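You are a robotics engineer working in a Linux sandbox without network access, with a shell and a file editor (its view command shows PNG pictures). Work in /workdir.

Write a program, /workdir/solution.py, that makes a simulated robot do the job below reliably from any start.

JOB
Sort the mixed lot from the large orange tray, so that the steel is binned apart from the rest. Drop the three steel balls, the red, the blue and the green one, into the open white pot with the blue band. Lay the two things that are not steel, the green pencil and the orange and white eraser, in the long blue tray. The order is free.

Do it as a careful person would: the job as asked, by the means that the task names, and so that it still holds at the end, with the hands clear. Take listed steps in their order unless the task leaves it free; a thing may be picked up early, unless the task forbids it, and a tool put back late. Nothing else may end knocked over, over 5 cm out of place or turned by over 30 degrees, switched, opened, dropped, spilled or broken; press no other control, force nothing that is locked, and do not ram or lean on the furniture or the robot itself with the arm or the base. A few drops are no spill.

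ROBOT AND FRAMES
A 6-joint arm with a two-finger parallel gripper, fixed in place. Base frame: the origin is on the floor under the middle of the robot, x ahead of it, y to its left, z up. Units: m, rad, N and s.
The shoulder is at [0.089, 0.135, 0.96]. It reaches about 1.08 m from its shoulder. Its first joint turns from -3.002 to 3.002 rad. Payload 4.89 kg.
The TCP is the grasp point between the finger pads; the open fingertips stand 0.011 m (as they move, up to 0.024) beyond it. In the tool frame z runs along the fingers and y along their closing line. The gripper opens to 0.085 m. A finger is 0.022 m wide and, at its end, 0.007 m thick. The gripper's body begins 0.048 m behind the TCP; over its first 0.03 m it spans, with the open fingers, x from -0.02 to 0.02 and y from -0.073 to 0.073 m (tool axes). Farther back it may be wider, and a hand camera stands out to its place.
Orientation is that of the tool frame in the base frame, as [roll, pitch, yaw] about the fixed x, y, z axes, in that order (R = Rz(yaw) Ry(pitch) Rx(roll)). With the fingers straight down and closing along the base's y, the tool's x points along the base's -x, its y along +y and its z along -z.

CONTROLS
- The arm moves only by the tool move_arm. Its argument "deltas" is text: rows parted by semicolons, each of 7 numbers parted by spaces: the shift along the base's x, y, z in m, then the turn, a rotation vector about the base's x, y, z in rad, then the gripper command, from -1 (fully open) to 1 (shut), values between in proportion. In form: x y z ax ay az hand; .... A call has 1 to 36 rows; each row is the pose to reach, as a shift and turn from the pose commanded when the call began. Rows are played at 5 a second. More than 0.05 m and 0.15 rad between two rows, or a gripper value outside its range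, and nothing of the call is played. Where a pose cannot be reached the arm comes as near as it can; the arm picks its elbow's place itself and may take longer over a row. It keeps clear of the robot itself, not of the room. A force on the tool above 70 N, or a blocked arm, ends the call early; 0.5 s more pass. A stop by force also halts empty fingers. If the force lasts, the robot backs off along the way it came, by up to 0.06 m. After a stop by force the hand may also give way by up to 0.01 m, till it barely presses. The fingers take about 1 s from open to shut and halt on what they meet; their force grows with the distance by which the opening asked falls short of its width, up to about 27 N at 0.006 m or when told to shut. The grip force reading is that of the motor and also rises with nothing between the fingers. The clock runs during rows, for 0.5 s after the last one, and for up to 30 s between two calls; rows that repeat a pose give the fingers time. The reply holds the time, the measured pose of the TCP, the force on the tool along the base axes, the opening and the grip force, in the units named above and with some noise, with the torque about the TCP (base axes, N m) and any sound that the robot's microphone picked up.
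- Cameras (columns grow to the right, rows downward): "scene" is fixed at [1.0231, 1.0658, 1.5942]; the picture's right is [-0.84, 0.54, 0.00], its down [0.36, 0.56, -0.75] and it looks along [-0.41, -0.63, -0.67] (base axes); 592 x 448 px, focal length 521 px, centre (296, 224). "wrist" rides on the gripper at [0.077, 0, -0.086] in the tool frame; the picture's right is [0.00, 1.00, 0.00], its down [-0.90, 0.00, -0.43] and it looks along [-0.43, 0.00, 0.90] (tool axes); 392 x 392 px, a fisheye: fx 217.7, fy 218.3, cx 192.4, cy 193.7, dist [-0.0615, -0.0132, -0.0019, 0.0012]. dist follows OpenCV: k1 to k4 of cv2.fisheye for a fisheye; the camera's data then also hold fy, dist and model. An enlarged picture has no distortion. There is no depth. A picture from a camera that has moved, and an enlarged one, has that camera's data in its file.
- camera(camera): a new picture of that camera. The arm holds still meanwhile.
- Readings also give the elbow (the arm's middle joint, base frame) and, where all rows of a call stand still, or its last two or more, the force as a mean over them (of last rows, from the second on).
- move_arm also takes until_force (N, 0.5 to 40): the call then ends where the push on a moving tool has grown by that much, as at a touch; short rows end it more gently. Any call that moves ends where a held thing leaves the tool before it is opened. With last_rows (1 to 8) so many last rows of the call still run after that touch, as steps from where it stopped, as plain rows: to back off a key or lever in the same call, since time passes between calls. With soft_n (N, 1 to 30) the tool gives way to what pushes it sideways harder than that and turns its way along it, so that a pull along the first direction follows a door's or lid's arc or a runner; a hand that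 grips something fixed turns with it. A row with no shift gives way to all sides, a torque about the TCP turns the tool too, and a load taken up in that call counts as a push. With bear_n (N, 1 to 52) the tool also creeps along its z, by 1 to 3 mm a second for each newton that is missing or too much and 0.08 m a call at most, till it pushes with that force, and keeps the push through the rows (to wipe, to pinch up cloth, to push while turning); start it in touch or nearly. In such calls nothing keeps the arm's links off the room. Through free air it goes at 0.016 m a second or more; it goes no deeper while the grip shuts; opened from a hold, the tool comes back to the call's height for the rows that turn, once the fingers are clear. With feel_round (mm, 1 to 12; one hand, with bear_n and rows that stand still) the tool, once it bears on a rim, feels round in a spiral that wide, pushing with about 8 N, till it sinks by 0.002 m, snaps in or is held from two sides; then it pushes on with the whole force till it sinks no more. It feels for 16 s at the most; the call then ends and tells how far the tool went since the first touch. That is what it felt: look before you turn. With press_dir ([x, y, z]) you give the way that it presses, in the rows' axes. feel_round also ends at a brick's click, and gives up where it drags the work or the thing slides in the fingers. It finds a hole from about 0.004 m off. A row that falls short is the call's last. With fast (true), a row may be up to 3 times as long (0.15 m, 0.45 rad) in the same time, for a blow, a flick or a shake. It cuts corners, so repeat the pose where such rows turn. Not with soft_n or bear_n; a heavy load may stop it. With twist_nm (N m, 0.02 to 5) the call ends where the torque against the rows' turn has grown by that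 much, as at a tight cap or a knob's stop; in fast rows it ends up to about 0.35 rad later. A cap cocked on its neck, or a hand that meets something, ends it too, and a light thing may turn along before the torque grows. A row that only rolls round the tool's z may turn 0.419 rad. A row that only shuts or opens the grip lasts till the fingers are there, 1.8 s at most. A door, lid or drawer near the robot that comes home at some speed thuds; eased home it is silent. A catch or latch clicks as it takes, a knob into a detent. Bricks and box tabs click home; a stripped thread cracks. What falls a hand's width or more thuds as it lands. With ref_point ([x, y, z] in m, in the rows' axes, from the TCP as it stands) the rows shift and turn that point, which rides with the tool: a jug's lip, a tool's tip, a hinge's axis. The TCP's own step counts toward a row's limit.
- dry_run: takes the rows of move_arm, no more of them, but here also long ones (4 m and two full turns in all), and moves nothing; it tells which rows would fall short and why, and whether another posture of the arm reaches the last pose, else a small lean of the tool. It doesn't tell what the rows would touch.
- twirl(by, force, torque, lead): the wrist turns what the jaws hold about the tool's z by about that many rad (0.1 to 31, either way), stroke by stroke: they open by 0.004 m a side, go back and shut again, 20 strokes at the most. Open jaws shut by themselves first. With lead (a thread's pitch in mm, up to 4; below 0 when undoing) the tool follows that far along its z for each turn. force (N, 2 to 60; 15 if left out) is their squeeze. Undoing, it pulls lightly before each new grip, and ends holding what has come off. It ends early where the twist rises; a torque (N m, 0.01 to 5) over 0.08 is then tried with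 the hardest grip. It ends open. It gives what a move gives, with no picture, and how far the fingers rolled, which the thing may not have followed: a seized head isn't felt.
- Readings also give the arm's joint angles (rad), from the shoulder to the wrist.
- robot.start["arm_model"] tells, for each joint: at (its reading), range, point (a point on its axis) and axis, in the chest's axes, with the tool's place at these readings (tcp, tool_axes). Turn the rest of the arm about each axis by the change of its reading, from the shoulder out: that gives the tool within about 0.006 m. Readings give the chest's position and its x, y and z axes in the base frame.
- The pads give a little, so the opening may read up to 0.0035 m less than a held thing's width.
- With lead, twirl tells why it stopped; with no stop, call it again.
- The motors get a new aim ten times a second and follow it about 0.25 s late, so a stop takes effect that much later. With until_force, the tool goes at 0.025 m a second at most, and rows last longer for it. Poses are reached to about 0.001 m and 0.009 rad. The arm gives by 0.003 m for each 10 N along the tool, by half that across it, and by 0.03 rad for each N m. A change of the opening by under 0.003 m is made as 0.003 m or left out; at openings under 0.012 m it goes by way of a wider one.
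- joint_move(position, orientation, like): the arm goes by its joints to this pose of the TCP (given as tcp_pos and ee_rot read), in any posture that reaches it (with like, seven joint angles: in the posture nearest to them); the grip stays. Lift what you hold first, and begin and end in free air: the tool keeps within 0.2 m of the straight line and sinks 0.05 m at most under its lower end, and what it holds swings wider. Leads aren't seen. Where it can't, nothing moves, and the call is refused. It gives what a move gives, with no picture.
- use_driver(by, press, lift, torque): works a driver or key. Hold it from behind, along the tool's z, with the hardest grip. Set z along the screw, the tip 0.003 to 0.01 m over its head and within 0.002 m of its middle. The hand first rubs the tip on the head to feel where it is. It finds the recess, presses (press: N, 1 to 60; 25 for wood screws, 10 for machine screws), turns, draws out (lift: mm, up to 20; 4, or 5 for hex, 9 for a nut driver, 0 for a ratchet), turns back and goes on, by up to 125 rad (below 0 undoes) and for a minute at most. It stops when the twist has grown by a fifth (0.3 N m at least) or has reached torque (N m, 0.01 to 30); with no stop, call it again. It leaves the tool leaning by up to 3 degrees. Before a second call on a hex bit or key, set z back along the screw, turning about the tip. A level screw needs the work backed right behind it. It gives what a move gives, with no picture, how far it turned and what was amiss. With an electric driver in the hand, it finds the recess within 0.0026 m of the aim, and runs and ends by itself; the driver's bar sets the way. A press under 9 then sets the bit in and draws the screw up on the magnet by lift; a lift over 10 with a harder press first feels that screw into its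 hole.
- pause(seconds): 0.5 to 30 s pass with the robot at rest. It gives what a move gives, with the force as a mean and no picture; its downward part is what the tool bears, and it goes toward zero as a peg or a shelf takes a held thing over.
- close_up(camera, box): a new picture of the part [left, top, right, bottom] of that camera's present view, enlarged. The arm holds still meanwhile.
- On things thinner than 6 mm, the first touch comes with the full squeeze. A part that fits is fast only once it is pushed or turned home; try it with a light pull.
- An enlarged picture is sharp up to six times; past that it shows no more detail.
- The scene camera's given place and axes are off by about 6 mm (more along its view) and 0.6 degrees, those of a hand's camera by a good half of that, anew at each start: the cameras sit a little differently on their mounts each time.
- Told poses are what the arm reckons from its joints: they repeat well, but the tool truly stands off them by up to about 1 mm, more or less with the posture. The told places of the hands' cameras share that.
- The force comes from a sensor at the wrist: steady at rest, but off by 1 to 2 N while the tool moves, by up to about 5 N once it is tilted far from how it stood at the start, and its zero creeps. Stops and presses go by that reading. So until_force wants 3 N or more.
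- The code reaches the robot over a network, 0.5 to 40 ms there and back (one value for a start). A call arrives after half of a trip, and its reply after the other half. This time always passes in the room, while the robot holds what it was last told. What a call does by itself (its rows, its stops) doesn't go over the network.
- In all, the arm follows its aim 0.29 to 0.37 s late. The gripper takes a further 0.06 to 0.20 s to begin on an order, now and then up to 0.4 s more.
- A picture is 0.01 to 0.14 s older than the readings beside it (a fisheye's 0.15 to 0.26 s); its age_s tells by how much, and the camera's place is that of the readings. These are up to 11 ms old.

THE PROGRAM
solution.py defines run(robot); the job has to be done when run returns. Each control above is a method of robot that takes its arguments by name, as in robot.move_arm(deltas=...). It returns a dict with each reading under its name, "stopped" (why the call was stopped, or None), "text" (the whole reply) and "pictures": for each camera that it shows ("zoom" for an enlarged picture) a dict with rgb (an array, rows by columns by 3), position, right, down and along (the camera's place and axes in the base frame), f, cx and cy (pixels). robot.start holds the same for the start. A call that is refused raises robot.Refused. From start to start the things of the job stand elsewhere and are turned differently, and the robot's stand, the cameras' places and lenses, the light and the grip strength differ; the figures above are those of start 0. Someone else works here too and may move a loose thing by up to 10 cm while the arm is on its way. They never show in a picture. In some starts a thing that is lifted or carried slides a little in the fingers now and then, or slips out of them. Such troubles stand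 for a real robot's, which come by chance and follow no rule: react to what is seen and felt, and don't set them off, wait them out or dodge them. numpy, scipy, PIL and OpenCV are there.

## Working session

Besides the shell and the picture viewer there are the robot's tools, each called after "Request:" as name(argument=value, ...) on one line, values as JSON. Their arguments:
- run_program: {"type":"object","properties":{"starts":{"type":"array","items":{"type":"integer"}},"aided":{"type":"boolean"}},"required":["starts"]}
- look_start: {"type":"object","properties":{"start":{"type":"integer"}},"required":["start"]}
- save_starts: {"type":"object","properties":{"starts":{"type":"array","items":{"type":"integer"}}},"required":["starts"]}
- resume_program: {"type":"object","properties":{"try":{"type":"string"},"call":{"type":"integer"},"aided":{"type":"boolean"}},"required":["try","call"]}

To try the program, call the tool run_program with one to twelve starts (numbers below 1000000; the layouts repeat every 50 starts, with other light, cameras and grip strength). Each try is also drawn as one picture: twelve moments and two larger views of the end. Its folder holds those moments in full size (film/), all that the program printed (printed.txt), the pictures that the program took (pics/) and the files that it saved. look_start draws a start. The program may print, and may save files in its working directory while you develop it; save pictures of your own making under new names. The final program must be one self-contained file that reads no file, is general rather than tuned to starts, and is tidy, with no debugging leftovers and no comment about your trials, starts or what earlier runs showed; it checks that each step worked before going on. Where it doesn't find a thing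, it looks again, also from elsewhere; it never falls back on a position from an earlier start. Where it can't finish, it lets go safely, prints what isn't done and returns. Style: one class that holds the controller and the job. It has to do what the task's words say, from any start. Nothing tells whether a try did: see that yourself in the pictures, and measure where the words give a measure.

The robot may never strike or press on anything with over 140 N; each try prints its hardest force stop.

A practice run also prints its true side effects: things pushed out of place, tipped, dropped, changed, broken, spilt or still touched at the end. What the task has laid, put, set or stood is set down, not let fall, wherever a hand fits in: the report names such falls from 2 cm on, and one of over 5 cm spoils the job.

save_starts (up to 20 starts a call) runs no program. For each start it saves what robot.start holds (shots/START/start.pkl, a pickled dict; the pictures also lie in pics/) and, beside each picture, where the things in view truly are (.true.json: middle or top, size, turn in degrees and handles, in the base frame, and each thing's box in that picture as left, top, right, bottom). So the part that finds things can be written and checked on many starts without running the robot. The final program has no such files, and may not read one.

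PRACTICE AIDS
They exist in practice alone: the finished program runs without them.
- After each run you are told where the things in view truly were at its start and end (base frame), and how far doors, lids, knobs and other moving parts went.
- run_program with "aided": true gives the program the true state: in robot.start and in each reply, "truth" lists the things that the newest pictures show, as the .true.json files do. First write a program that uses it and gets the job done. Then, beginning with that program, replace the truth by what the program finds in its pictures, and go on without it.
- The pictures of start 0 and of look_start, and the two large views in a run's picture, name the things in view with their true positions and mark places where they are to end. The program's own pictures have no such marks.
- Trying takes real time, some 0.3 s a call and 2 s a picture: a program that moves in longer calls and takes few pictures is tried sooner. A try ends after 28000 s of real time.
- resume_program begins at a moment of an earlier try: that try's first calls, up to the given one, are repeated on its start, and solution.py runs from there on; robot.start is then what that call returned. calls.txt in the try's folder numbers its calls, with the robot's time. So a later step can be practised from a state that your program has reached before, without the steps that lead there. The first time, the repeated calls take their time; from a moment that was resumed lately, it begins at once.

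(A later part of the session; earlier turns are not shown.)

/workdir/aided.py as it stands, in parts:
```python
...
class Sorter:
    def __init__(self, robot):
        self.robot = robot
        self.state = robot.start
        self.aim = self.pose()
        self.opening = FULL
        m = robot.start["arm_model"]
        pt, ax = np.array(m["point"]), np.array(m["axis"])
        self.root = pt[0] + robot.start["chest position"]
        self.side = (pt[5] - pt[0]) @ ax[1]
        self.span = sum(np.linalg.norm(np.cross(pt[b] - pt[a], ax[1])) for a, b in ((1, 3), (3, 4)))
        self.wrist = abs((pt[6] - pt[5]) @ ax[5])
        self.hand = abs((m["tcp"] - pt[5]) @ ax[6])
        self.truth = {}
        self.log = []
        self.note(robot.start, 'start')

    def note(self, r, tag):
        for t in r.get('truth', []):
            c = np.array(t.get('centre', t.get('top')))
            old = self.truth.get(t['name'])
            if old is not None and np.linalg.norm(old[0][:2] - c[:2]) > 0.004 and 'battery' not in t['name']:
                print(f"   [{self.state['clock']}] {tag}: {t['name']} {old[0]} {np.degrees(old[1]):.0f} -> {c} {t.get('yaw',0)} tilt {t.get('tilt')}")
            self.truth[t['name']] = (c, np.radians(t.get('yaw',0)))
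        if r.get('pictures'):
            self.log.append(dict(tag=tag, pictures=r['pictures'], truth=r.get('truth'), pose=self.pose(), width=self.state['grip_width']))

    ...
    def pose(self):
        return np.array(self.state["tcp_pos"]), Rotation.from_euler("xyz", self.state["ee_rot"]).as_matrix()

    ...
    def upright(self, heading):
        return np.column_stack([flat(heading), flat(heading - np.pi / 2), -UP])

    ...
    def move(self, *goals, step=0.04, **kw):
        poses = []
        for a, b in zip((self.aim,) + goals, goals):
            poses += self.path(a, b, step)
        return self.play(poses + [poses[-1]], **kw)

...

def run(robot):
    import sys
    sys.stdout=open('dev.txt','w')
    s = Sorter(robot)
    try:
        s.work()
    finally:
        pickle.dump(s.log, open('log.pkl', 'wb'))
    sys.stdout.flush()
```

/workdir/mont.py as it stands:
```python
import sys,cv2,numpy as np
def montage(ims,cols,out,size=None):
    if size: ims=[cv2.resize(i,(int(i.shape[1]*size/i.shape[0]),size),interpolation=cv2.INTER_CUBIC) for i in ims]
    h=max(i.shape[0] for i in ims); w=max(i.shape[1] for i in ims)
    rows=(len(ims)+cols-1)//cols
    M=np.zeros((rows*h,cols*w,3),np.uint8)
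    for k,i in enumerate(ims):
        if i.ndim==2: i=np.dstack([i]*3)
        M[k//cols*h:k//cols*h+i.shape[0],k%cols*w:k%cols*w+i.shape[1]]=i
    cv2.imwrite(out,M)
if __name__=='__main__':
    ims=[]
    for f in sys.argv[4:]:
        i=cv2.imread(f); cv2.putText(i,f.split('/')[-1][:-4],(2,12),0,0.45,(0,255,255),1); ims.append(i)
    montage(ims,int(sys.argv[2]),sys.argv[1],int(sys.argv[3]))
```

View /workdir/pics/a.png

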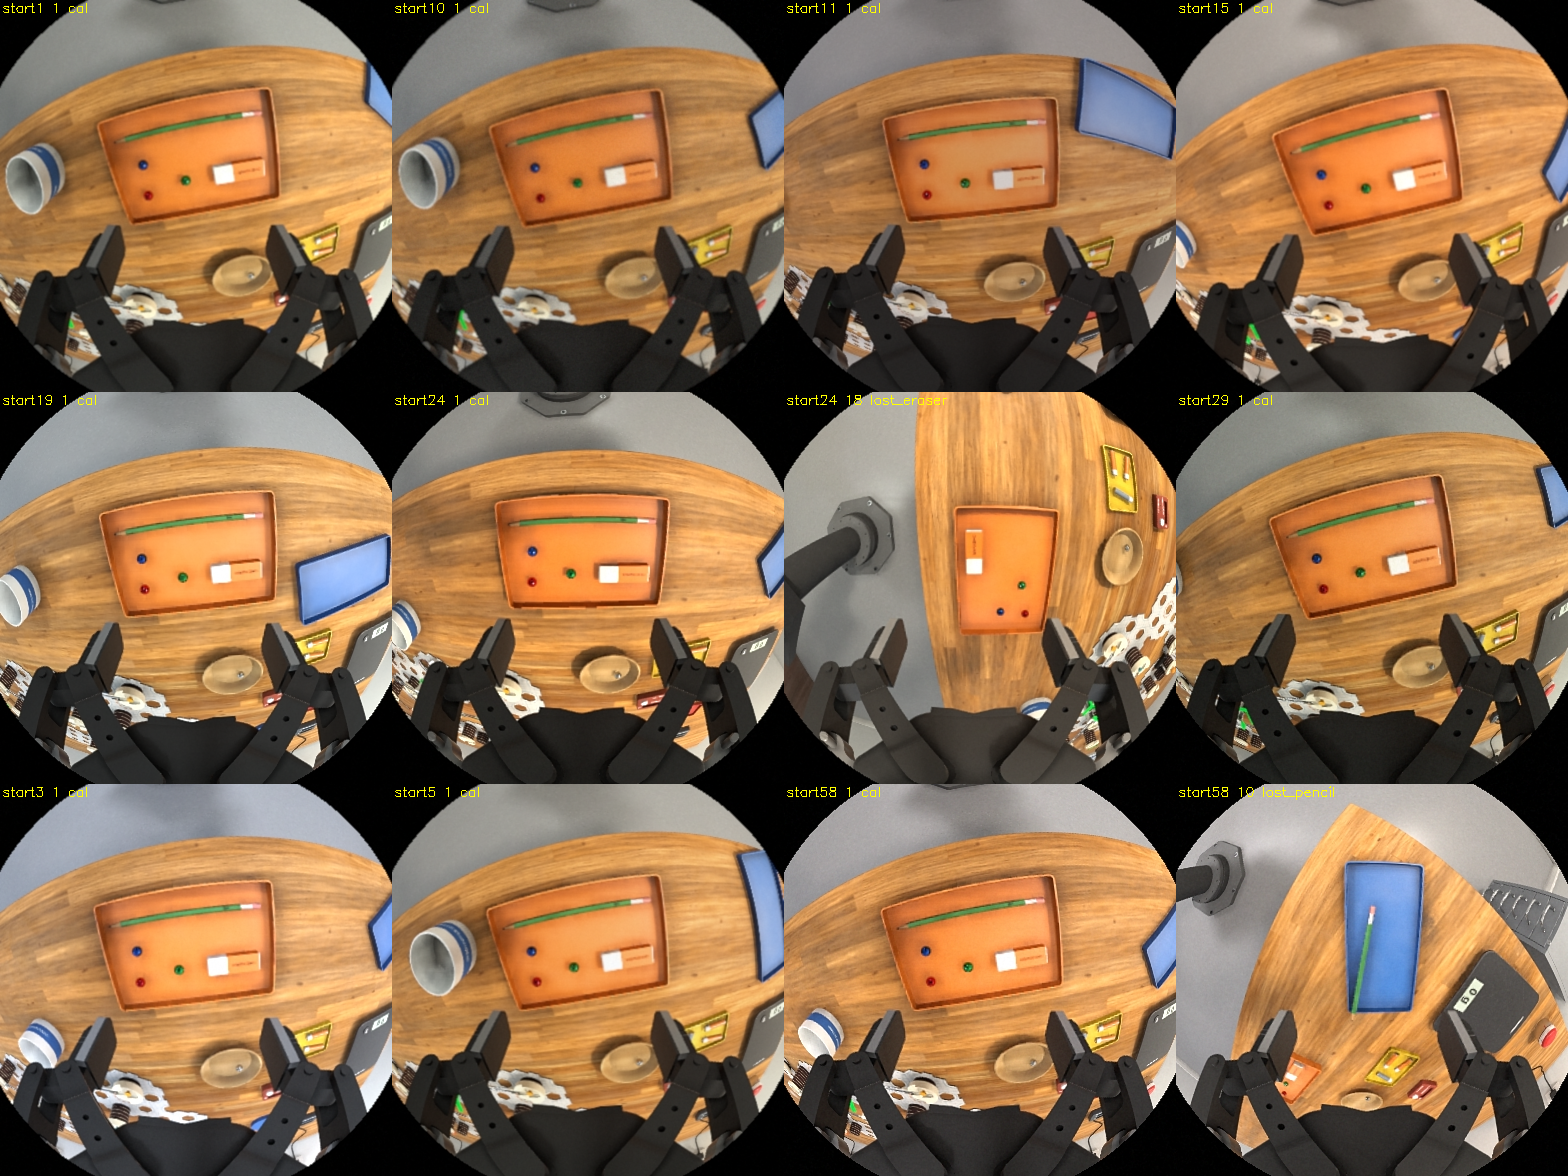

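```bash
cd /workdir; cat > stats.py <<'E'
import pickle,glob,json,numpy as np,cv2
def proj(v,P):
    d=P-v['position']; x,y,z=d@v['right'],d@v['down'],d@v['along']
    if v.get('model')=='fisheye':
        r=np.hypot(x,y); t=np.arctan2(r,z); k=v['dist']; s=t*(1+k[0]*t**2+k[1]*t**4+k[2]*t**6+k[3]*t**8)/r
        return np.stack([v['cx']+v['f']*s*x,v['cy']+v['fy']*s*y],-1)
    return np.stack([v['cx']+v['f']*x/z,v['cy']+v['f']*y/z],-1)
from collections import defaultdict
S=defaultdict(list)
rng=np.random.default_rng(0)
def add(key,v,c,yaw,u,w,z):
    n=40
    a=rng.uniform(*u,n); b=rng.uniform(*w,n); y=np.radians(yaw)
    P=np.stack([c[0]+a*np.cos(y)-b*np.sin(y),c[1]+a*np.sin(y)+b*np.cos(y),np.full(n,z)],1)
    q=np.round(proj(v,P)).astype(int); h,w_=v['rgb'].shape[:2]
    if (q<0).any() or (q[:,0]>=w_).any() or (q[:,1]>=h).any(): return
    S[key].append(np.median(v['rgb'][q[:,1],q[:,0]].astype(float),0))
def do(v,T,cam):
    T={t['name']:t for t in T}
    C=lambda n:T[n].get('centre',T[n].get('top'))
    if cam=='w':
        for b in('red','green','blue'):
            if b+' ball' in T: add(cam+b,v,C(b+' ball'),0,(-.003,.003),(-.003,.003),.808)
        add(cam+'pencil',v,C('pencil'),-45,(-.05,.05),(-.001,.001),.806)
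    add(cam+'white',v,C('eraser'),-45,(.017,.025),(-.004,.004),.814)
    add(cam+'sleeve',v,C('eraser'),-45,(-.025,.005),(-.008,.008),.814)
    add(cam+'otray',v,C('pencil'),-45,(-.06,.03),(.02,.05),.802)
    add(cam+'wood',v,C('pencil'),-45,(-.1,.1),(.14,.16),.8)
    if cam=='s':
        add(cam+'btray',v,C('blue rail tray'),T['blue rail tray']['yaw'],(-.07,.07),(-.02,.02),.803)
        c=np.array(C('ball pot')); d=v['position']-c; a=np.degrees(np.arctan2(d[1],d[0]))
        add(cam+'band',v,c,a,(.039,.04),(-.015,.015),.83)
        add(cam+'potin',v,c,a,(-.02,.02),(-.015,.015),.86)
for s in range(30):
    do(pickle.load(open(f'shots/{s}/start.pkl','rb'))['pictures']['scene'],json.load(open(f'shots/{s}/pics/000_scene.true.json'))['things'],'s')
for d in glob.glob('runs/00[67]*'):
    for e in pickle.load(open(d+'/log.pkl','rb')):
        if e['tag'].startswith('cal'): do(list(e['pictures'].values())[0],e['truth'],'w')
for k,a in sorted(S.items()):
    a=np.array(a); L=np.log(a+10)
    f=lambda x:np.round(np.percentile(x,[2,50,98]),2)
    print(f'{k:8}',len(a),np.median(a,0),'rg',f(L[:,0]-L[:,1]),'gb',f(L[:,1]-L[:,2]),'max',f(a.max(1)))
E
python3 stats.py; python3 - <<'E'
import pickle,cv2,numpy as np,json
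from mont import montage
L=pickle.load(open('/workdir/runs/007_start5/log.pkl','rb'))
ims=[]
for t in ['hover_eraser_zoom','hover_blue ball_zoom','potview_green ball_zoom']:
    for e in L:
        if e['tag']==t: ims.append(e['pictures']['zoom']['rgb'][...,::-1]); break
for s in (5,28,15):
    v=pickle.load(open(f'/workdir/shots/{s}/start.pkl','rb'))['pictures']['scene']['rgb']
    b=[t for t in json.load(open(f'/workdir/shots/{s}/pics/000_scene.true.json'))['things'] if t['name']=='ball pot'][0]['box']
    cx,cy=(b[0]+b[2])//2,(b[1]+b[3])//2; r=int((b[3]-b[1])*0.7)
    ims.append(v[cy-r:cy+r,cx-r:cx+r,::-1])
montage(ims,3,'/workdir/pics/a.png',392)
E
```

```text
sband    30 [ 72.25  80.25 109.  ] rg [-0.46 -0.05  0.16] gb [-0.45 -0.13  0.2 ] max [ 63.16 110.5  211.39]
sbtray   30 [ 87.5  131.   196.25] rg [-0.5  -0.37 -0.19] gb [-0.45 -0.37 -0.3 ] max [163.32 196.25 234.42]
sotray   30 [237.75 145.75  78.  ] rg [0.32 0.46 0.58] gb [0.29 0.57 0.78] max [195.16 237.75 255.  ]
spotin   30 [128.  133.5 137. ] rg [-0.1  -0.02  0.03] gb [-0.07  0.02  0.08] max [ 70.3  139.25 197.84]
ssleeve  30 [229.5 139.   71.5] rg [0.33 0.47 0.6 ] gb [0.28 0.54 0.85] max [161.2  229.5  254.42]
swhite   30 [236.   175.75 129.25] rg [-0.01  0.28  0.56] gb [-0.    0.2   0.68] max [141.89 236.   255.  ]
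swood    29 [169.5 120.   69.5] rg [0.24 0.33 0.39] gb [0.39 0.5  0.59] max [142.62 169.5  205.76]
wblue    66 [44. 51. 89.] rg [-0.63 -0.08  0.6 ] gb [-0.74 -0.49  0.72] max [ 54.8   97.25 198.95]
wgreen   66 [49.5 98.  42. ] rg [-1.1  -0.57  0.51] gb [0.61 0.73 0.91] max [ 77.95 104.   192.  ]
wotray   66 [248.   147.5   73.25] rg [0.3  0.48 0.55] gb [0.48 0.65 0.79] max [208.3 248.  255. ]
wpencil  66 [ 97.   122.5   64.75] rg [-0.49 -0.25  0.53] gb [0.22 0.57 0.75] max [ 96.3  128.   217.65]
wred     66 [145.5  23.   18. ] rg [0.62 1.44 1.91] gb [-0.15  0.23  0.81] max [103.3 145.5 199.7]
wsleeve  66 [252.75 152.75  76.  ] rg [0.3  0.45 0.54] gb [0.48 0.62 0.83] max [208.3  252.75 255.  ]
wwhite   66 [252.   249.5  238.75] rg [-0.    0.    0.04] gb [0.   0.03 0.09] max [209.3 252.  255. ]
wwood    48 [184.  127.5  67.5] rg [0.3  0.35 0.42] gb [0.46 0.56 0.62] max [152.84 184.   213.59]
```

View /workdir/pics/a.png

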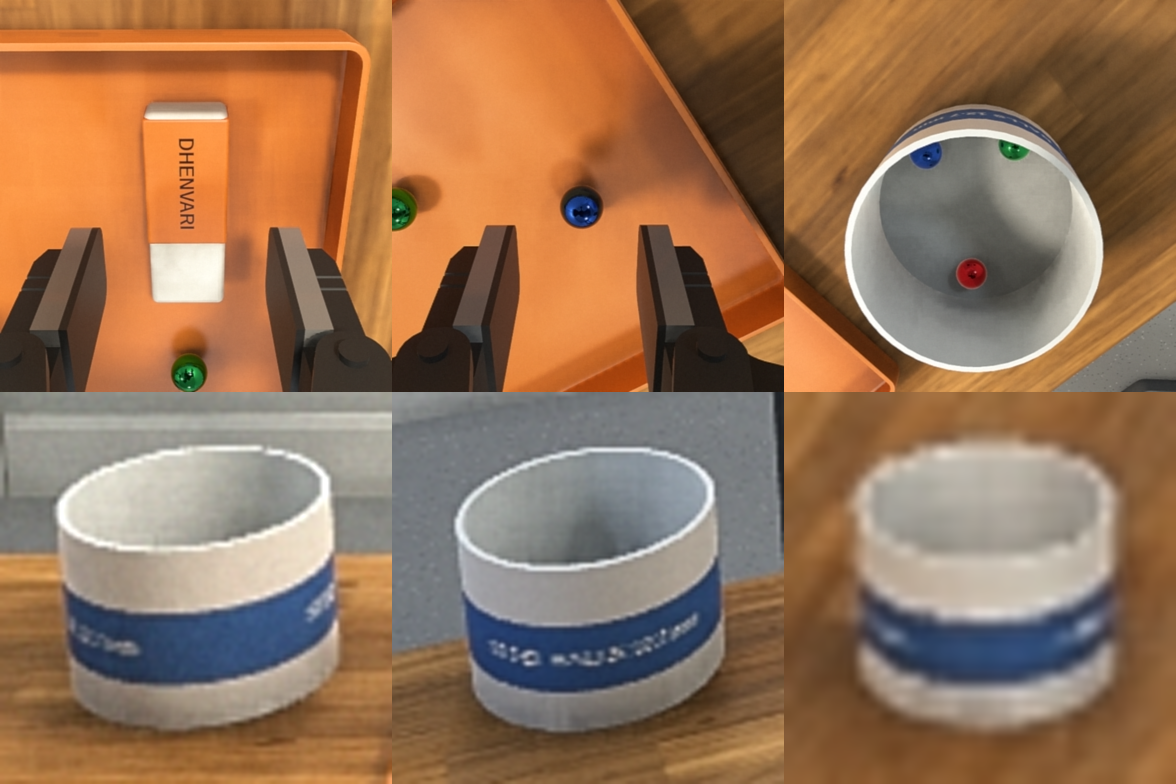

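```bash
cd /workdir; python3 - <<'E'
s=open('aided.py').read()
s=s[:s.index('def run(robot)')]+'''
def run(robot):
    s=Sorter(robot)
    v=robot.start['pictures']['scene']
    p=np.array([0.6,0.55,1.12]); d=v['position']-p
    h=np.arctan2(d[1],d[0])+np.pi
    for hh,w in ((h,0.03),(h,0.075),(h+1.57,0.03)):
        s.opening=w
        s.move((p,s.upright(hh)))
        q=p-v['position']; u=v['cx']+v['f']*(q@v['right'])/(q@v['along']); t=v['cy']+v['f']*(q@v['down'])/(q@v['along'])
        s.note(robot.close_up(camera='scene',box=[int(u-66),int(t-70),int(u+66),int(t+30)]),'f')
    pickle.dump(s.log, open('log.pkl', 'wb'))
'''
open('solution.py','w').write(s)
E
```

```text
(no output)
```

Request:
run_program(starts=[28], aided=true)

```text
start 28: the program ran to its end; ended at 8 s after 6 calls; force stops 0; side effects: none; picture: runs/008_start28/film.png
truly, at the start (base frame, m): red ball middle [0.76, 0.569, 0.808], turned -45.0 degrees; ball pot middle [0.797, 0.357, 0.83], turned 38.0 degrees; blue ball middle [0.728, 0.544, 0.808], turned -45.0 degrees; green ball middle [0.718, 0.598, 0.808], turned -45.0 degrees; eraser middle [0.672, 0.643, 0.808], turned -45.0 degrees; blue rail tray top [0.485, 0.721, 0.802], turned 143.0 degrees; pencil middle [0.661, 0.562, 0.806], turned -45.0 degrees
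truly, at the end (base frame, m): red ball middle [0.76, 0.569, 0.808], turned -45.0 degrees; ball pot middle [0.797, 0.357, 0.83], turned 38.0 degrees; blue ball middle [0.728, 0.544, 0.808], turned -45.0 degrees; green ball middle [0.718, 0.598, 0.808], turned -45.0 degrees; eraser middle [0.672, 0.643, 0.808], turned -45.0 degrees; blue rail tray top [0.485, 0.721, 0.802], turned 143.0 degrees; pencil middle [0.661, 0.562, 0.806], turned -45.0 degrees; orange block tray middle [0.689, 0.59, 0.808], turned -45.0 degrees; blue rail tray middle [0.485, 0.721, 0.807], turned 143.0 degrees; wooden ball dish middle [0.803, 0.76, 0.811], turned -45.0 degrees; grey battery middle [0.725, 0.827, 0.807], turned 33.0 degrees; orange battery middle [0.674, 0.848, 0.807], turned -41.0 degrees; yellow battery tray middle [0.704, 0.845, 0.805], turned -39.0 degrees
```

```bash
cd /workdir; python3 - <<'E'
import pickle,cv2,numpy as np
from mont import montage
L=pickle.load(open('runs/008_start28/log.pkl','rb'))
ims=[]
for e in L[1:]:
    v=e['pictures']['zoom']; i=(255*(v['rgb'][...,::-1]/255.)**0.55).astype(np.uint8).copy()
    p,R=e['pose']; d=(p-v['position'])@v['along']; s=v['f']/d/1000
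    print('px/mm',s,e['width'])
    for k in range(0,101,10): cv2.line(i,(int(20+k*s),5),(int(20+k*s),15),(0,0,255),1); cv2.line(i,(5,int(20+k*s)),(15,int(20+k*s)),(0,0,255),1)
    ims.append(i)
montage(ims,3,'pics/a.png',448)
E
```

```text
px/mm 3.7142660944608537 0.0304
px/mm 3.7136647409711343 0.0753
px/mm 3.714417711299883 0.0296
```

View /workdir/pics/a.png

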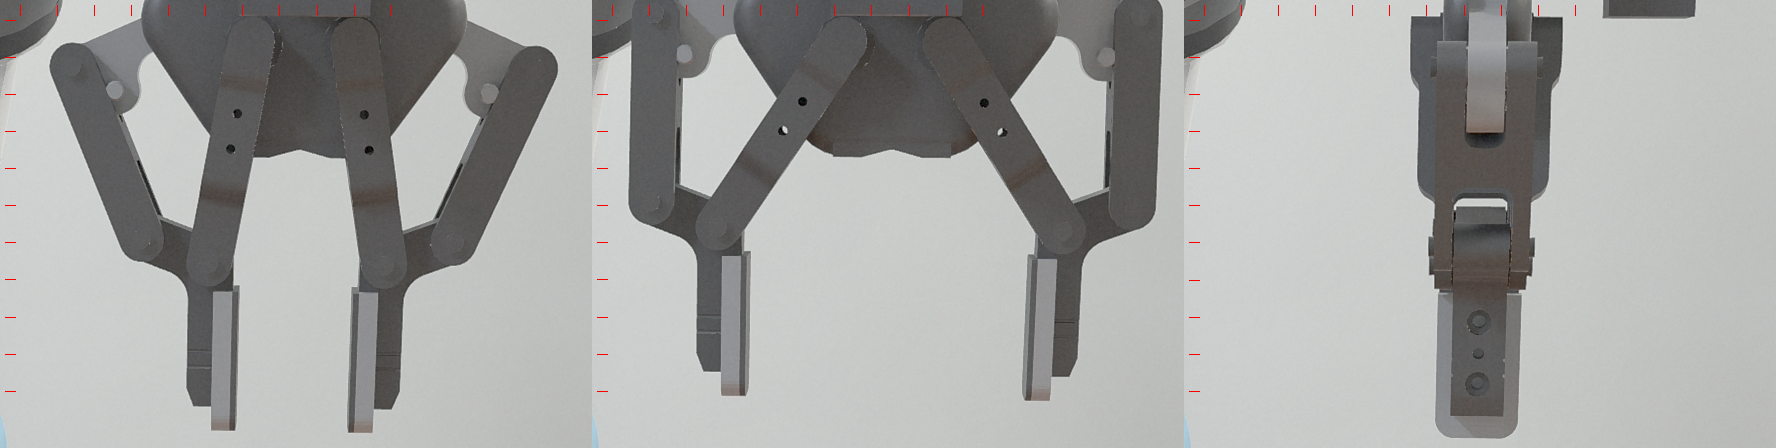

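```bash
cd /workdir; cat > core.py <<'E'
"""Sort the orange tray: the steel balls go into the pot, pencil and eraser into the blue tray.

Things are found by fitting simple models (coloured patches and outlines) to the pictures. A
thing's place is [x, y, yaw] in the base frame; a pose of the tool is (position, rotation).
"""
from itertools import product

import cv2
import numpy as np
from scipy.optimize import least_squares
from scipy.spatial.transform import Rotation

UP = np.array([0.0, 0.0, 1.0])

# The hand.
FULL_OPENING = 0.0853
HAND_CAMERA = np.array([0.077, 0.0, -0.086])
PAD_HALF_WIDTH, PAD_THICKNESS = 0.011, 0.007
BACK_HALF_WIDTH, FINGER_THICKNESS = 0.007, 0.0135  # the finger's back, which carries the pad
BACK_SETBACK = 0.0065                              # how far above the tip that back ends
ROLL_LIMIT = 2.97
ROLL_OUTWARD = 2.85                                # wrist roll that has the camera on the far side

# The things: half length, half width and height above the trays' floor.
BALLS = ("red ball", "blue ball", "green ball")
LOT = ("pencil", "eraser") + BALLS
TRAYS = ("orange tray", "blue tray")
SIZE = {
    "pencil": (0.086, 0.0037, 0.0072),
    "eraser": (0.031, 0.011, 0.012),
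    "orange tray": (0.100, 0.070, 0.014),
    "blue tray": (0.110, 0.050, 0.012),
    "pot": (0.0415, 0.0415, 0.058),
    **{ball: (0.00635, 0.00635, 0.0127) for ball in BALLS},
}
WALL = 0.003
BENCH_HEIGHT = 0.8  # first guess only; the height is measured


class Mishap(Exception):
    """A step did not go as planned."""


def unit(v):
    return v / np.linalg.norm(v, axis=-1, keepdims=True)


def level(angle):
    """The horizontal unit vector at this angle."""
    return np.stack([np.cos(angle), np.sin(angle), np.zeros_like(angle)], axis=-1)


def wrap(angle, period=2 * np.pi):
    return (angle + period / 2) % period - period / 2


def ramp(values, low, high):
    return np.clip((values - low) / (high - low), 0, 1)


def grid(xs, ys, zs):
    return np.array(list(product(np.atleast_1d(xs), np.atleast_1d(ys), np.atleast_1d(zs))), float)


def circle(radius, z, count, half_angle=np.pi):
    """Points on a circle, or on its arc about +x, and their outward normals."""
    normals = level((2 * np.arange(count) + 1 - count) / count * half_angle)
    return radius * normals + z * UP, normals


def rectangle(half_x, half_y, z, spacing):
    """Points on a rectangle's sides and their outward normals."""
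    xs, ys = (np.arange(1 - n, n, 2) * h / n for h in (half_x, half_y) for n in [round(2 * h / spacing)])
    sides, ends = grid(xs, (-half_y, half_y), z), grid((-half_x, half_x), ys, z)
    return np.vstack([sides, ends]), np.sign(np.vstack([sides * (0, 1, 0), ends * (1, 0, 0)]))


def to_base(points, place):
    """Points (x, y) of a thing's own frame, in the base frame."""
    c, s = np.cos(place[2]), np.sin(place[2])
    return np.asarray(points)[..., :2] @ [[c, s], [-s, c]] + place[:2]


def to_local(points, place):
    c, s = np.cos(place[2]), np.sin(place[2])
    return (np.asarray(points)[..., :2] - place[:2]) @ [[c, -s], [s, c]]


def box_distance(points, half_x, half_y):
    """Signed distance of points (x, y) from a centred rectangle, negative inside it."""
    over = np.abs(points) - (half_x, half_y)
    return np.linalg.norm(np.maximum(over, 0), axis=-1) + np.minimum(over.max(axis=-1), 0)


class Sorter:
    """The controller and the job."""

    def __init__(self, robot):
        self.robot = robot
        self.reading = robot.start
        self.aim = self.pose()            # the pose last commanded
        self.opening = FULL_OPENING       # the opening last commanded
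        self.held = None                  # what the fingers hold, and how
        self.where = {}                   # name -> place, as last seen
        self.floor = BENCH_HEIGHT + 0.002  # height of the trays' floor
        self.mount = np.zeros(6)          # hand camera's true shift and turn on its mount
        self.models = self.build_models()

        arm = robot.start["arm_model"]
        point, axis = np.array(arm["point"]), np.array(arm["axis"])
        self.root = point[0] + robot.start["chest position"]
        self.side_offset = (point[5] - point[0]) @ axis[1]
        self.arm_length = sum(np.linalg.norm(np.cross(point[b] - point[a], axis[1]))
                              for a, b in ((1, 3), (3, 4)))
        self.wrist_length = abs((point[6] - point[5]) @ axis[5])
        self.hand_length = abs((arm["tcp"] - point[5]) @ axis[6])

    # ------------------------------------------------------------------ seeing

    @staticmethod
    def build_models():
        """What each thing looks like, in its own frame.

        A part is ("is" or "not", colour, points) or ("edge", points, normals). A seed is a
        patch (colour, x, z, radius) that looks alike however the thing is turned.
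        """
        def disc(radius, z):
            return np.vstack([circle(radius, z, 12)[0], circle(radius / 2, z, 6)[0]])

        models = {}
        for ball in BALLS:
            colour, radius = ball.split()[0], SIZE[ball][0]
            models[ball] = dict(
                seed=(colour, 0, radius, 0.004), step=0.003, turns=(0,), least=0.6, parts=[
                    ("is", colour, disc(0.0045, 0)),
                    ("not", colour, circle(0.0095, 0, 16)[0]),
                    ("edge", *circle(radius, 0, 24))])

        shaft = np.linspace(-0.062, 0.062, 24)
        sides = grid(shaft, (-0.0037, 0.0037), 0.004)
        models["pencil"] = dict(
            seed=("green", 0, 0.004, 0.002), step=0.003, turns=np.arange(0, np.pi, 0.06), least=0.6, parts=[
                ("is", "green", grid(shaft, (-0.002, 0.002), 0.004)),
                ("not", "green", grid(shaft[::2], (-0.008, 0.008), 0.004)),
                ("not", "green", grid((-0.08, -0.075, -0.07, 0.07, 0.075, 0.08), 0, 0.004)),
                ("edge", sides, np.sign(sides * (0, 1, 0)))])

        half_x, half_y, top = SIZE["eraser"]
        models["eraser"] = dict(
            seed=("white", 0.021, top, 0.006), step=0.003, turns=np.arange(0, 2 * np.pi, 0.1), least=0.55, parts=[
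                ("is", "white", grid(np.linspace(0.013, 0.028, 4), np.linspace(-0.008, 0.008, 4), top)),
                ("is", "warm", grid(np.linspace(-0.025, 0.008, 6), (-0.008, 0.008), top)),
                ("not", "white", rectangle(0.014, 0.016, top / 2, 0.008)[0] + (0.021, 0, 0)),
                ("edge", *rectangle(half_x, half_y, top, 0.003))])

        for tray, least in zip(TRAYS, (0.45, 0.55)):
            colour, (half_x, half_y, top) = tray.split()[0], SIZE[tray]
            models[tray] = dict(
                seed=(colour, 0, top / 2, 0.7 * half_y), step=0.008, turns=np.arange(0, np.pi, 0.1), least=least, parts=[
                    ("is", colour, rectangle(half_x - 0.007, half_y - 0.007, top / 2, 0.015)[0]),
                    ("not", colour, rectangle(half_x + 0.009, half_y + 0.009, top / 2, 0.015)[0]),
                    ("edge", *rectangle(half_x, half_y, top, 0.01)),
                    ("edge", *rectangle(half_x - WALL, half_y - WALL, top, 0.01))])

        radius, _, top = SIZE["pot"]
        models["pot"] = dict(
            seed=("grey", 0, top, 0.03), step=0.005, turns=(0,), least=0.55, parts=[
                ("is", "grey", disc(0.034, top)),
                ("is", "white", circle(radius - WALL / 2, top, 36)[0]),
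                ("not", "white", circle(radius + 0.005, top, 36)[0]),
                ("edge", *circle(radius, top, 48)),
                ("edge", *circle(radius - WALL, top, 48))])
        models["pot's side"] = dict(
            seed=("grey", 0, top, 0.03), step=0.005, turns=(0,), least=0.55, parts=[
                ("is", "grey", disc(0.034, top)),
                ("is", "blue", np.vstack([circle(radius, z, 12, 1.2)[0] for z in (0.021, 0.035)])),
                ("not", "blue", np.vstack([circle(radius, z, 12, 1.0)[0] for z in (0.007, 0.049)])),
                ("edge", *circle(radius, top, 48))])
        return models

    def make_view(self, picture, on_hand):
        """A picture as colour maps (NaN where the hand hides it) with its camera's geometry."""
        rgb = cv2.GaussianBlur(picture["rgb"].astype(np.float32), (0, 0), 0.6)
        tone = np.log(rgb + 10)
        rg, gb = tone[..., 0] - tone[..., 1], tone[..., 1] - tone[..., 2]
        warm = ramp(np.minimum(rg, gb + 0.1), 0.12, 0.25)
        wood = np.percentile(rg[warm > 0.99], 35) if (warm > 0.99).any() else 0.35
        grey = 1 - ramp(np.maximum(np.abs(rg), np.abs(gb)), 0.13, 0.26)
        maps = dict(
            tone=tone, warm=warm, grey=grey,
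            white=grey * ramp(rgb.min(axis=2), 100, 160),
            orange=warm * ramp(rg, wood, wood + 0.13),
            red=ramp(np.minimum(rg - gb, rg - 0.3), 0.2, 0.5),
            green=ramp(np.minimum(0.1 - rg, gb - 0.1), 0.0, 0.18),
            blue=ramp(np.minimum(-gb, -(rg + gb) / 2), 0.1, 0.22))
        view = dict(
            maps=maps, dist=picture.get("dist"),
            focal=np.array([picture["f"], picture.get("fy", picture["f"])]),
            centre=np.array([picture["cx"], picture["cy"]]),
            told=(np.array(picture["position"]), np.array([picture[k] for k in ("right", "down", "along")])))
        view["position"], view["axes"] = view["told"]
        if on_hand:
            hidden = self.hidden_by_hand(view, rgb.shape[:2])
            for values in maps.values():
                values[hidden] = np.nan
            view["position"], view["axes"] = self.mounted(view, self.mount)
        return view

    @staticmethod
    def mounted(view, mount):
        """Position and axes of the hand camera, given its error on the mount."""
        position, axes = view["told"]
        return position + mount[:3] @ axes, Rotation.from_rotvec(mount[3:]).as_matrix() @ axes

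    def hidden_by_hand(self, view, shape):
        """The pixels that may show the fingers, what they hold or the lens's dark border."""
        rays = (np.dstack(np.indices(shape)[::-1]) - view["centre"]) / view["focal"]
        radius = np.linalg.norm(rays, axis=2) + 1e-9
        angle = np.arctan(radius)
        if view["dist"] is not None:
            angle = radius * (1 - view["dist"][0] * radius ** 2 - 2 * view["dist"][1] * radius ** 4)
        rays = np.dstack([rays * (np.sin(angle) / radius)[..., None], np.cos(angle)])
        rays = rays @ view["told"][1] @ self.pose()[1]
        width = self.reading["grip_width"]
        tip = self.tip_length(width)

        near = HAND_CAMERA + rays * (0.064 / np.maximum(-rays[..., :1], 1e-6))
        across, depth = np.abs(near[..., 1]), near[..., 2]
        hidden = depth < tip + 0.004
        hidden &= (across < width / 2 + 0.022) | (depth < -0.005)
        if self.held:
            top = HAND_CAMERA + rays * ((tip - 0.006 - HAND_CAMERA[2]) / np.maximum(rays[..., 2:], 1e-6))
            own = to_local(top, np.append(self.held["offset"][:2], self.held["turn"]))
            hidden |= box_distance(own, *SIZE[self.held["name"]][:2]) < 0.007
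        else:
            hidden &= (1.35 * across > width / 2 - 0.003) | (depth < -0.035)
        if view["dist"] is not None:
            hidden |= radius > 0.96
        return hidden

    @staticmethod
    def project(view, points):
        local = (points - view["position"]) @ view["axes"].T
        depth = np.where(local[..., 2] > 0.01, local[..., 2], np.nan)
        plane = local[..., :2] / depth[..., None]
        if view["dist"] is not None:
            radius = np.hypot(plane[..., 0], plane[..., 1]) + 1e-9
            angle = np.arctan(radius)
            stretch = np.polyval([*view["dist"][::-1], 1], angle * angle)
            plane = plane * (angle * stretch / radius)[..., None]
        return plane * view["focal"] + view["centre"]

    def sample(self, view, colour, points):
        pixels = np.nan_to_num(self.project(view, points), nan=-9).clip(-9, 9999).astype(np.float32)
        return cv2.remap(view["maps"][colour], pixels, None, cv2.INTER_LINEAR,
                         borderMode=cv2.BORDER_CONSTANT, borderValue=(np.nan,) * 4)

    @staticmethod
    def seen_mean(values):
        """Mean over each row's visible samples; too few of them count against it."""
        return np.nansum(values, axis=1) / np.maximum(np.isfinite(values).sum(axis=1), 0.45 * values.shape[1])

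    def score(self, view, name, places, slack):
        """How well the thing fits at each place (0 to 1), allowing its edges some slack."""
        origins = np.column_stack([places[:, :2], np.full(len(places), self.floor)])
        if name in BALLS:
            origins += SIZE[name][0] * UP
        to_camera = view["position"] - origins
        if name in BALLS:  # a ball shows a disc that faces the camera
            z = unit(to_camera)
            x = unit(np.cross(view["axes"][1], z))
        else:
            z = np.broadcast_to(UP, origins.shape)
            x = unit(to_camera * (1, 1, 0)) if name == "pot's side" else level(places[:, 2])
        frames = np.stack([x, np.cross(z, x), z], axis=1)
        pixel = np.median(np.linalg.norm(to_camera, axis=1)) / view["focal"][0]
        slack = max(slack, 0.9 * pixel, 0.0005)

        def at(colour, points):
            return self.sample(view, colour, origins[:, None] + points @ frames)

        parts = self.models[name]["parts"]
        total = np.ones(len(places))
        for kind, first, second in parts:
            if kind == "edge":
                jump = np.abs(at("tone", first + slack * second) - at("tone", first - slack * second)).mean(axis=2)
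                values = jump / (jump + 0.12)
            else:
                values = at(first, second) if kind == "is" else 1 - at(first, second)
            total *= self.seen_mean(values) + 0.01
        return total ** (1 / len(parts))

    def refine(self, view, name, place, step):
        """Climb from a place to the best fit near it; gives (score, place)."""
        turn = 1 / SIZE[name][0] if len(self.models[name]["turns"]) > 1 else 0
        moves = grid((0, -1, 1), (0, -1, 1), (0, -turn, turn) if turn else 0)
        for _ in range(60):
            headed = np.column_stack([to_base(moves, (0, 0, place[2])), moves[:, 2]])
            trials = place + step * headed
            scores = self.score(view, name, trials, step / 2)
            best = scores.argmax()
            place = trials[best]
            if best == 0:
                step /= 2
                if step < 0.00015:
                    break
        return scores[best], place

    def match(self, view, name, around, radius):
        """The best fit of a thing within a radius of a point; gives (score, place)."""
        model = self.models[name]
        colour, seed_x, seed_z, seed_radius = model["seed"]
        step = model["step"]
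        steps = np.arange(-radius - seed_x, radius + seed_x + step, step)
        spots = np.dstack(np.meshgrid(steps, steps)).reshape(-1, 2)
        spots = spots[np.linalg.norm(spots, axis=1) <= radius + seed_x] + around[:2]
        patch = np.vstack([circle(seed_radius, 0, 6)[0], np.zeros(3)]) + (self.floor + seed_z) * UP

        def in_batches(function, rows):
            return np.concatenate([function(part) for part in np.array_split(rows, len(rows) // 4000 + 1)])

        strength = in_batches(lambda part: self.seen_mean(
            self.sample(view, colour, np.pad(part, ((0, 0), (0, 1)))[:, None] + patch)), spots)
        keep = np.argsort(-strength)[:40000 // len(model["turns"])]
        spots = spots[keep[strength[keep] > 0.3]]
        if not len(spots):
            return 0.0, None
        turns = np.tile(model["turns"], len(spots)).astype(float)
        places = np.column_stack([np.repeat(spots, len(model["turns"]), axis=0) - seed_x * level(turns)[:, :2], turns])
        scores = in_batches(lambda part: self.score(view, name, part, step / 2), places)
        fits = []
        while len(fits) < 4 and scores.max() > 0:
            place = places[scores.argmax()]
            fits.append(self.refine(view, name, place, step / 2))
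            scores[np.linalg.norm(places[:, :2] - place[:2], axis=1) < 2.5 * step] = 0
        return max(fits, key=lambda fit: fit[0])
E
cat > offline.py <<'E'
import pickle,glob,json,numpy as np,cv2,time,importlib,sys
from scipy.spatial.transform import Rotation
from scipy.optimize import least_squares
import core
from core import *
if not hasattr(Sorter,'pose'):
    Sorter.pose=lambda s:(np.array(s.reading['tcp_pos']),Rotation.from_euler('xyz',s.reading['ee_rot']).as_matrix())
    Sorter.tip_length=staticmethod(lambda w:0.0243-0.057+np.sqrt(0.057**2-(w/2-0.0063)**2))
class Fake: pass
def mk(s=0):
    f=Fake(); f.start=pickle.load(open(f'shots/{s}/start.pkl','rb')); return Sorter(f)
TN={'pot':'ball pot',"pot's side":'ball pot','blue tray':'blue rail tray','orange tray':'orange block tray'}
def truth(T,name):
    for t in T or []:
        if t['name']==TN.get(name,name):
            c=t.get('centre',t.get('top')); return np.array([c[0],c[1],np.radians(t['yaw'])]),c[2]
    return None,None
def viewof(S,e):
    p,R=e['pose']; S.reading=dict(tcp_pos=p,ee_rot=Rotation.from_matrix(R).as_euler('xyz'),grip_width=e['width'])
    S.held=e.get('held')
    for k in ('lift_','tray_','pot_','inpot_'):
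        if e['tag'].startswith(k): S.held=dict(name=e['tag'][len(k):],offset=np.zeros(3),turn=0.)
    k,pic=list(e['pictures'].items())[0]
    return S.make_view(pic,np.linalg.norm(pic['position']-p)<0.2)
def ortho(S,v,rgb,place,hx,hy,z,res):
    xs=np.arange(-hx,hx,res); ys=np.arange(hy,-hy,-res)
    P=to_base(np.dstack(np.meshgrid(xs,ys)),place); P=np.dstack([P,np.full(P.shape[:2],z)])
    return cv2.remap(rgb,S.project(v,P).astype(np.float32),None,cv2.INTER_CUBIC)
def calib(S,L):
    obs=[]
    for e in L:
        if e['tag'] in('cal_zoom',) or e['tag'].endswith('ball_zoom') and e['tag'].startswith('hover'):
            v=viewof(S,e)
            for b in BALLS:
                t,z=truth(e['truth'],b)
                if t is None or (e['tag'].startswith('hover') and b not in e['tag']): continue
                sc,pl=S.match(v,b,t,0.02)
                if sc>0.5: obs.append((v,np.array([t[0],t[1],0.80835]),S.project(v,np.array([pl[0],pl[1],S.floor+0.00635]))))
    def res(m):
        r=[m[:3]/0.004*0.0003,m[3:]/0.007*0.0003]
        for v,P,px in obs:
            w=dict(v); w['position'],w['axes']=S.mounted(v,m)
            r.append((S.project(w,P)-px)/v['focal']*np.linalg.norm(P-v['position']))
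        return np.concatenate(r)*1000
    o=least_squares(res,np.zeros(6),x_scale=0.003); S.mount=o.x
    return o.x,np.sqrt(np.mean(o.fun[6:]**2)),len(obs)
E
cat > t1.py <<'E'
from offline import *
for s in range(30):
    S=mk(s); v=S.make_view(S.robot.start['pictures']['scene'],False)
    T=json.load(open(f'shots/{s}/pics/000_scene.true.json'))['things']
    out=f'{s:2d}'
    for n in ('orange tray','blue tray',"pot's side"):
        t0=time.time(); sc,pl=S.match(v,n,np.zeros(2),1.2)
        t,_=truth(T,n)
        if n=='orange tray': t=truth(T,'pencil')[0]+[0.0283,0.0283,0]
        out+=f' | {sc:.2f} {np.linalg.norm(pl[:2]-t[:2])*1000:4.0f}mm {np.degrees(wrap(pl[2]-t[2],np.pi)) if "tray" in n else 0:3.0f} {time.time()-t0:.1f}s'
    print(out)
E
python3 t1.py
```

```text
 0 | 0.81   17mm  -0 0.7s | 0.89   15mm  -0 0.5s | 0.57 1444mm   0 0.6s
 1 | 0.72   21mm   1 0.9s | 0.87    9mm   1 0.4s | 0.80   15mm   0 0.5s
 2 | 0.83    9mm  -0 0.7s | 0.88    6mm   0 0.5s | 0.87   10mm   0 0.5s
 3 | 0.74   11mm   0 0.8s | 0.84   10mm   0 0.6s | 0.72   14mm   0 0.5s
 4 | 0.69   10mm   1 1.0s | 0.88   11mm  -0 0.4s | 0.29  754mm   0 0.5s
 5 | 0.62   21mm  -1 0.6s | 0.79   22mm   1 0.5s | 0.86   16mm   0 0.5s
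 6 | 0.78   13mm   1 0.7s | 0.85   13mm  -0 0.5s | 0.52  814mm   0 0.5s
 7 | 0.76    3mm   0 0.7s | 0.85    3mm  -1 0.7s | 0.61    6mm   0 0.5s
 8 | 0.81   16mm   0 0.8s | 0.87   14mm  -0 0.6s | 0.72   17mm   0 0.5s
 9 | 0.79   15mm   0 0.6s | 0.85   14mm   1 0.4s | 0.81   14mm   0 0.5s
10 | 0.69    8mm  -0 0.8s | 0.83   15mm  -1 0.5s | 0.93    3mm   0 0.6s
11 | 0.77   30mm   1 0.7s | 0.88   37mm   0 0.7s | 0.75   17mm   0 0.5s
12 | 0.84   14mm  -0 0.8s | 0.89   12mm  -1 0.4s | 0.91   14mm   0 0.4s
13 | 0.70   20mm   1 0.5s | 0.88   21mm  -0 0.4s | 0.83   19mm   0 0.5s
14 | 0.80   13mm  -0 0.9s | 0.87   14mm   1 0.4s | 0.86   16mm   0 0.5s
15 | 0.71   18mm  -0 1.0s | 0.86   14mm   0 0.4s | 0.73   26mm   0 0.5s
16 | 0.47  378mm  -7 0.2s | 0.89   24mm  -1 0.4s | 0.90   19mm   0 0.5s
17 | 0.82   13mm   1 0.5s | 0.87   13mm  -0 0.7s | 0.55  879mm   0 0.5s
18 | 0.79   14mm   0 0.7s | 0.91   12mm   1 0.4s | 0.87    8mm   0 0.4s
19 | 0.72   17mm   1 0.8s | 0.86   16mm   1 0.5s | 0.84   23mm   0 0.6s
20 | 0.80   17mm  -1 0.7s | 0.91   23mm  -0 0.4s | 0.57 1026mm   0 0.5s
21 | 0.77   24mm  -0 0.5s | 0.84   26mm  -0 0.3s | 0.77   21mm   0 0.4s
22 | 0.81    6mm  -0 0.7s | 0.88   10mm  -0 0.5s | 0.91    0mm   0 0.6s
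23 | 0.76    6mm   0 0.9s | 0.88    4mm  -0 0.4s | 0.81    9mm   0 0.5s
24 | 0.71   22mm  -1 1.2s | 0.88    8mm   0 0.5s | 0.83    7mm   0 0.6s
25 | 0.81    5mm   1 0.8s | 0.85   11mm   1 0.5s | 0.80    2mm   0 0.6s
26 | 0.78   15mm   0 0.9s | 0.89   16mm   0 0.6s | 0.88   16mm   0 0.5s
27 | 0.83    7mm   0 0.9s | 0.91    8mm   0 0.4s | 0.86    8mm   0 0.6s
28 | 0.70    9mm   0 0.8s | 0.81   16mm  -0 0.8s | 0.91    7mm   0 0.5s
29 | 0.82   14mm   0 0.7s | 0.90   16mm   0 0.3s | 0.32 1129mm   0 0.5s
```

```bash
cd /workdir; cat > t2.py <<'E'
from offline import *
from mont import montage
M={}
for d in sorted(glob.glob('runs/00[67]*')):
    L=pickle.load(open(d+'/log.pkl','rb')); S=mk()
    m,r,n=calib(S,L); M[d]=m
    print(d,np.round(m*1000,1),round(r,2),n)
pickle.dump(M,open('mounts.pkl','wb'))
d='runs/007_start5'; L=pickle.load(open(d+'/log.pkl','rb')); S=mk(); S.mount=M[d]
def get(tag,k=0): return [e for e in L if e['tag']==tag][k]
ims=[]
for tag,k,n,hx,hy,z,res in (('cal_zoom',1,'pencil',.1,.015,.806,.000125),('hover_eraser_zoom',0,'eraser',.1,.02,.814,.000125),('cal_zoom',1,'orange tray',.11,.08,.816,.00025),('trayview_eraser_zoom',0,'blue tray',.12,.06,.814,.00025),('potview_red ball_zoom',0,'pot',.06,.06,.86,.00025)):
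    e=get(tag,k); v=viewof(S,e); t,_=truth(e['truth'],n)
    i=ortho(S,v,e['pictures']['zoom']['rgb'],t,hx,hy,z,res)[...,::-1].copy()
    for x in np.arange(-.12,.12,.01):
        u=int(round((x+hx)/res)); cv2.line(i,(u,i.shape[0]//2-(40 if abs(x)<1e-6 else 8)),(u,i.shape[0]//2+8),(255,0,255),1)
        u=int(round((x+hy)/res)); cv2.line(i,(i.shape[1]//2-8,u),(i.shape[1]//2+8,u),(255,0,255),1)
    ims.append(i)
W=np.zeros((240+320+960,1850,3),np.uint8)
for i,(y,x) in zip(ims,((0,0),(240,0),(560,0),(560,880),(1040,880))): W[y:y+i.shape[0],x:x+i.shape[1]]=i[:W.shape[0]-y]
cv2.imwrite('pics/a.png',W)
E
python3 t2.py
```

```text
runs/006_start0 [ 1.1  0.7  3.   0.4 -6.4 -1.6] 0.32 12
runs/007_start1 [-2.7 -0.7 -1.4 16.3 -5.1  3.5] 0.25 12
runs/007_start10 [ 1.1  1.2 -0.6  1.1  4.9 -5.5] 0.25 12
runs/007_start11 [ 1.4  2.1 -2.6 -6.1 -0.2 12.9] 0.18 12
runs/007_start15 [ -5.8   0.1  12.5 -17.   -1.3  -5.2] 0.5 12
runs/007_start19 [-1.1 -2.5  0.4  2.  -5.  10.5] 0.37 12
runs/007_start24 [ 0.3 -2.1 -6.9 13.8 -7.3  2. ] 0.22 12
runs/007_start29 [ 0.9  1.9  3.  11.  -2.3 -1.6] 0.37 12
runs/007_start3 [ 3.1 -2.9  4.1 -1.3 -0.3 -3.9] 0.33 12
runs/007_start5 [  4.2   1.4   0.8  -1.5   8.3 -13.5] 0.3 12
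runs/007_start58 [ 1.3  0.8 -0.5  2.9  4.  -7.2] 0.37 12
```

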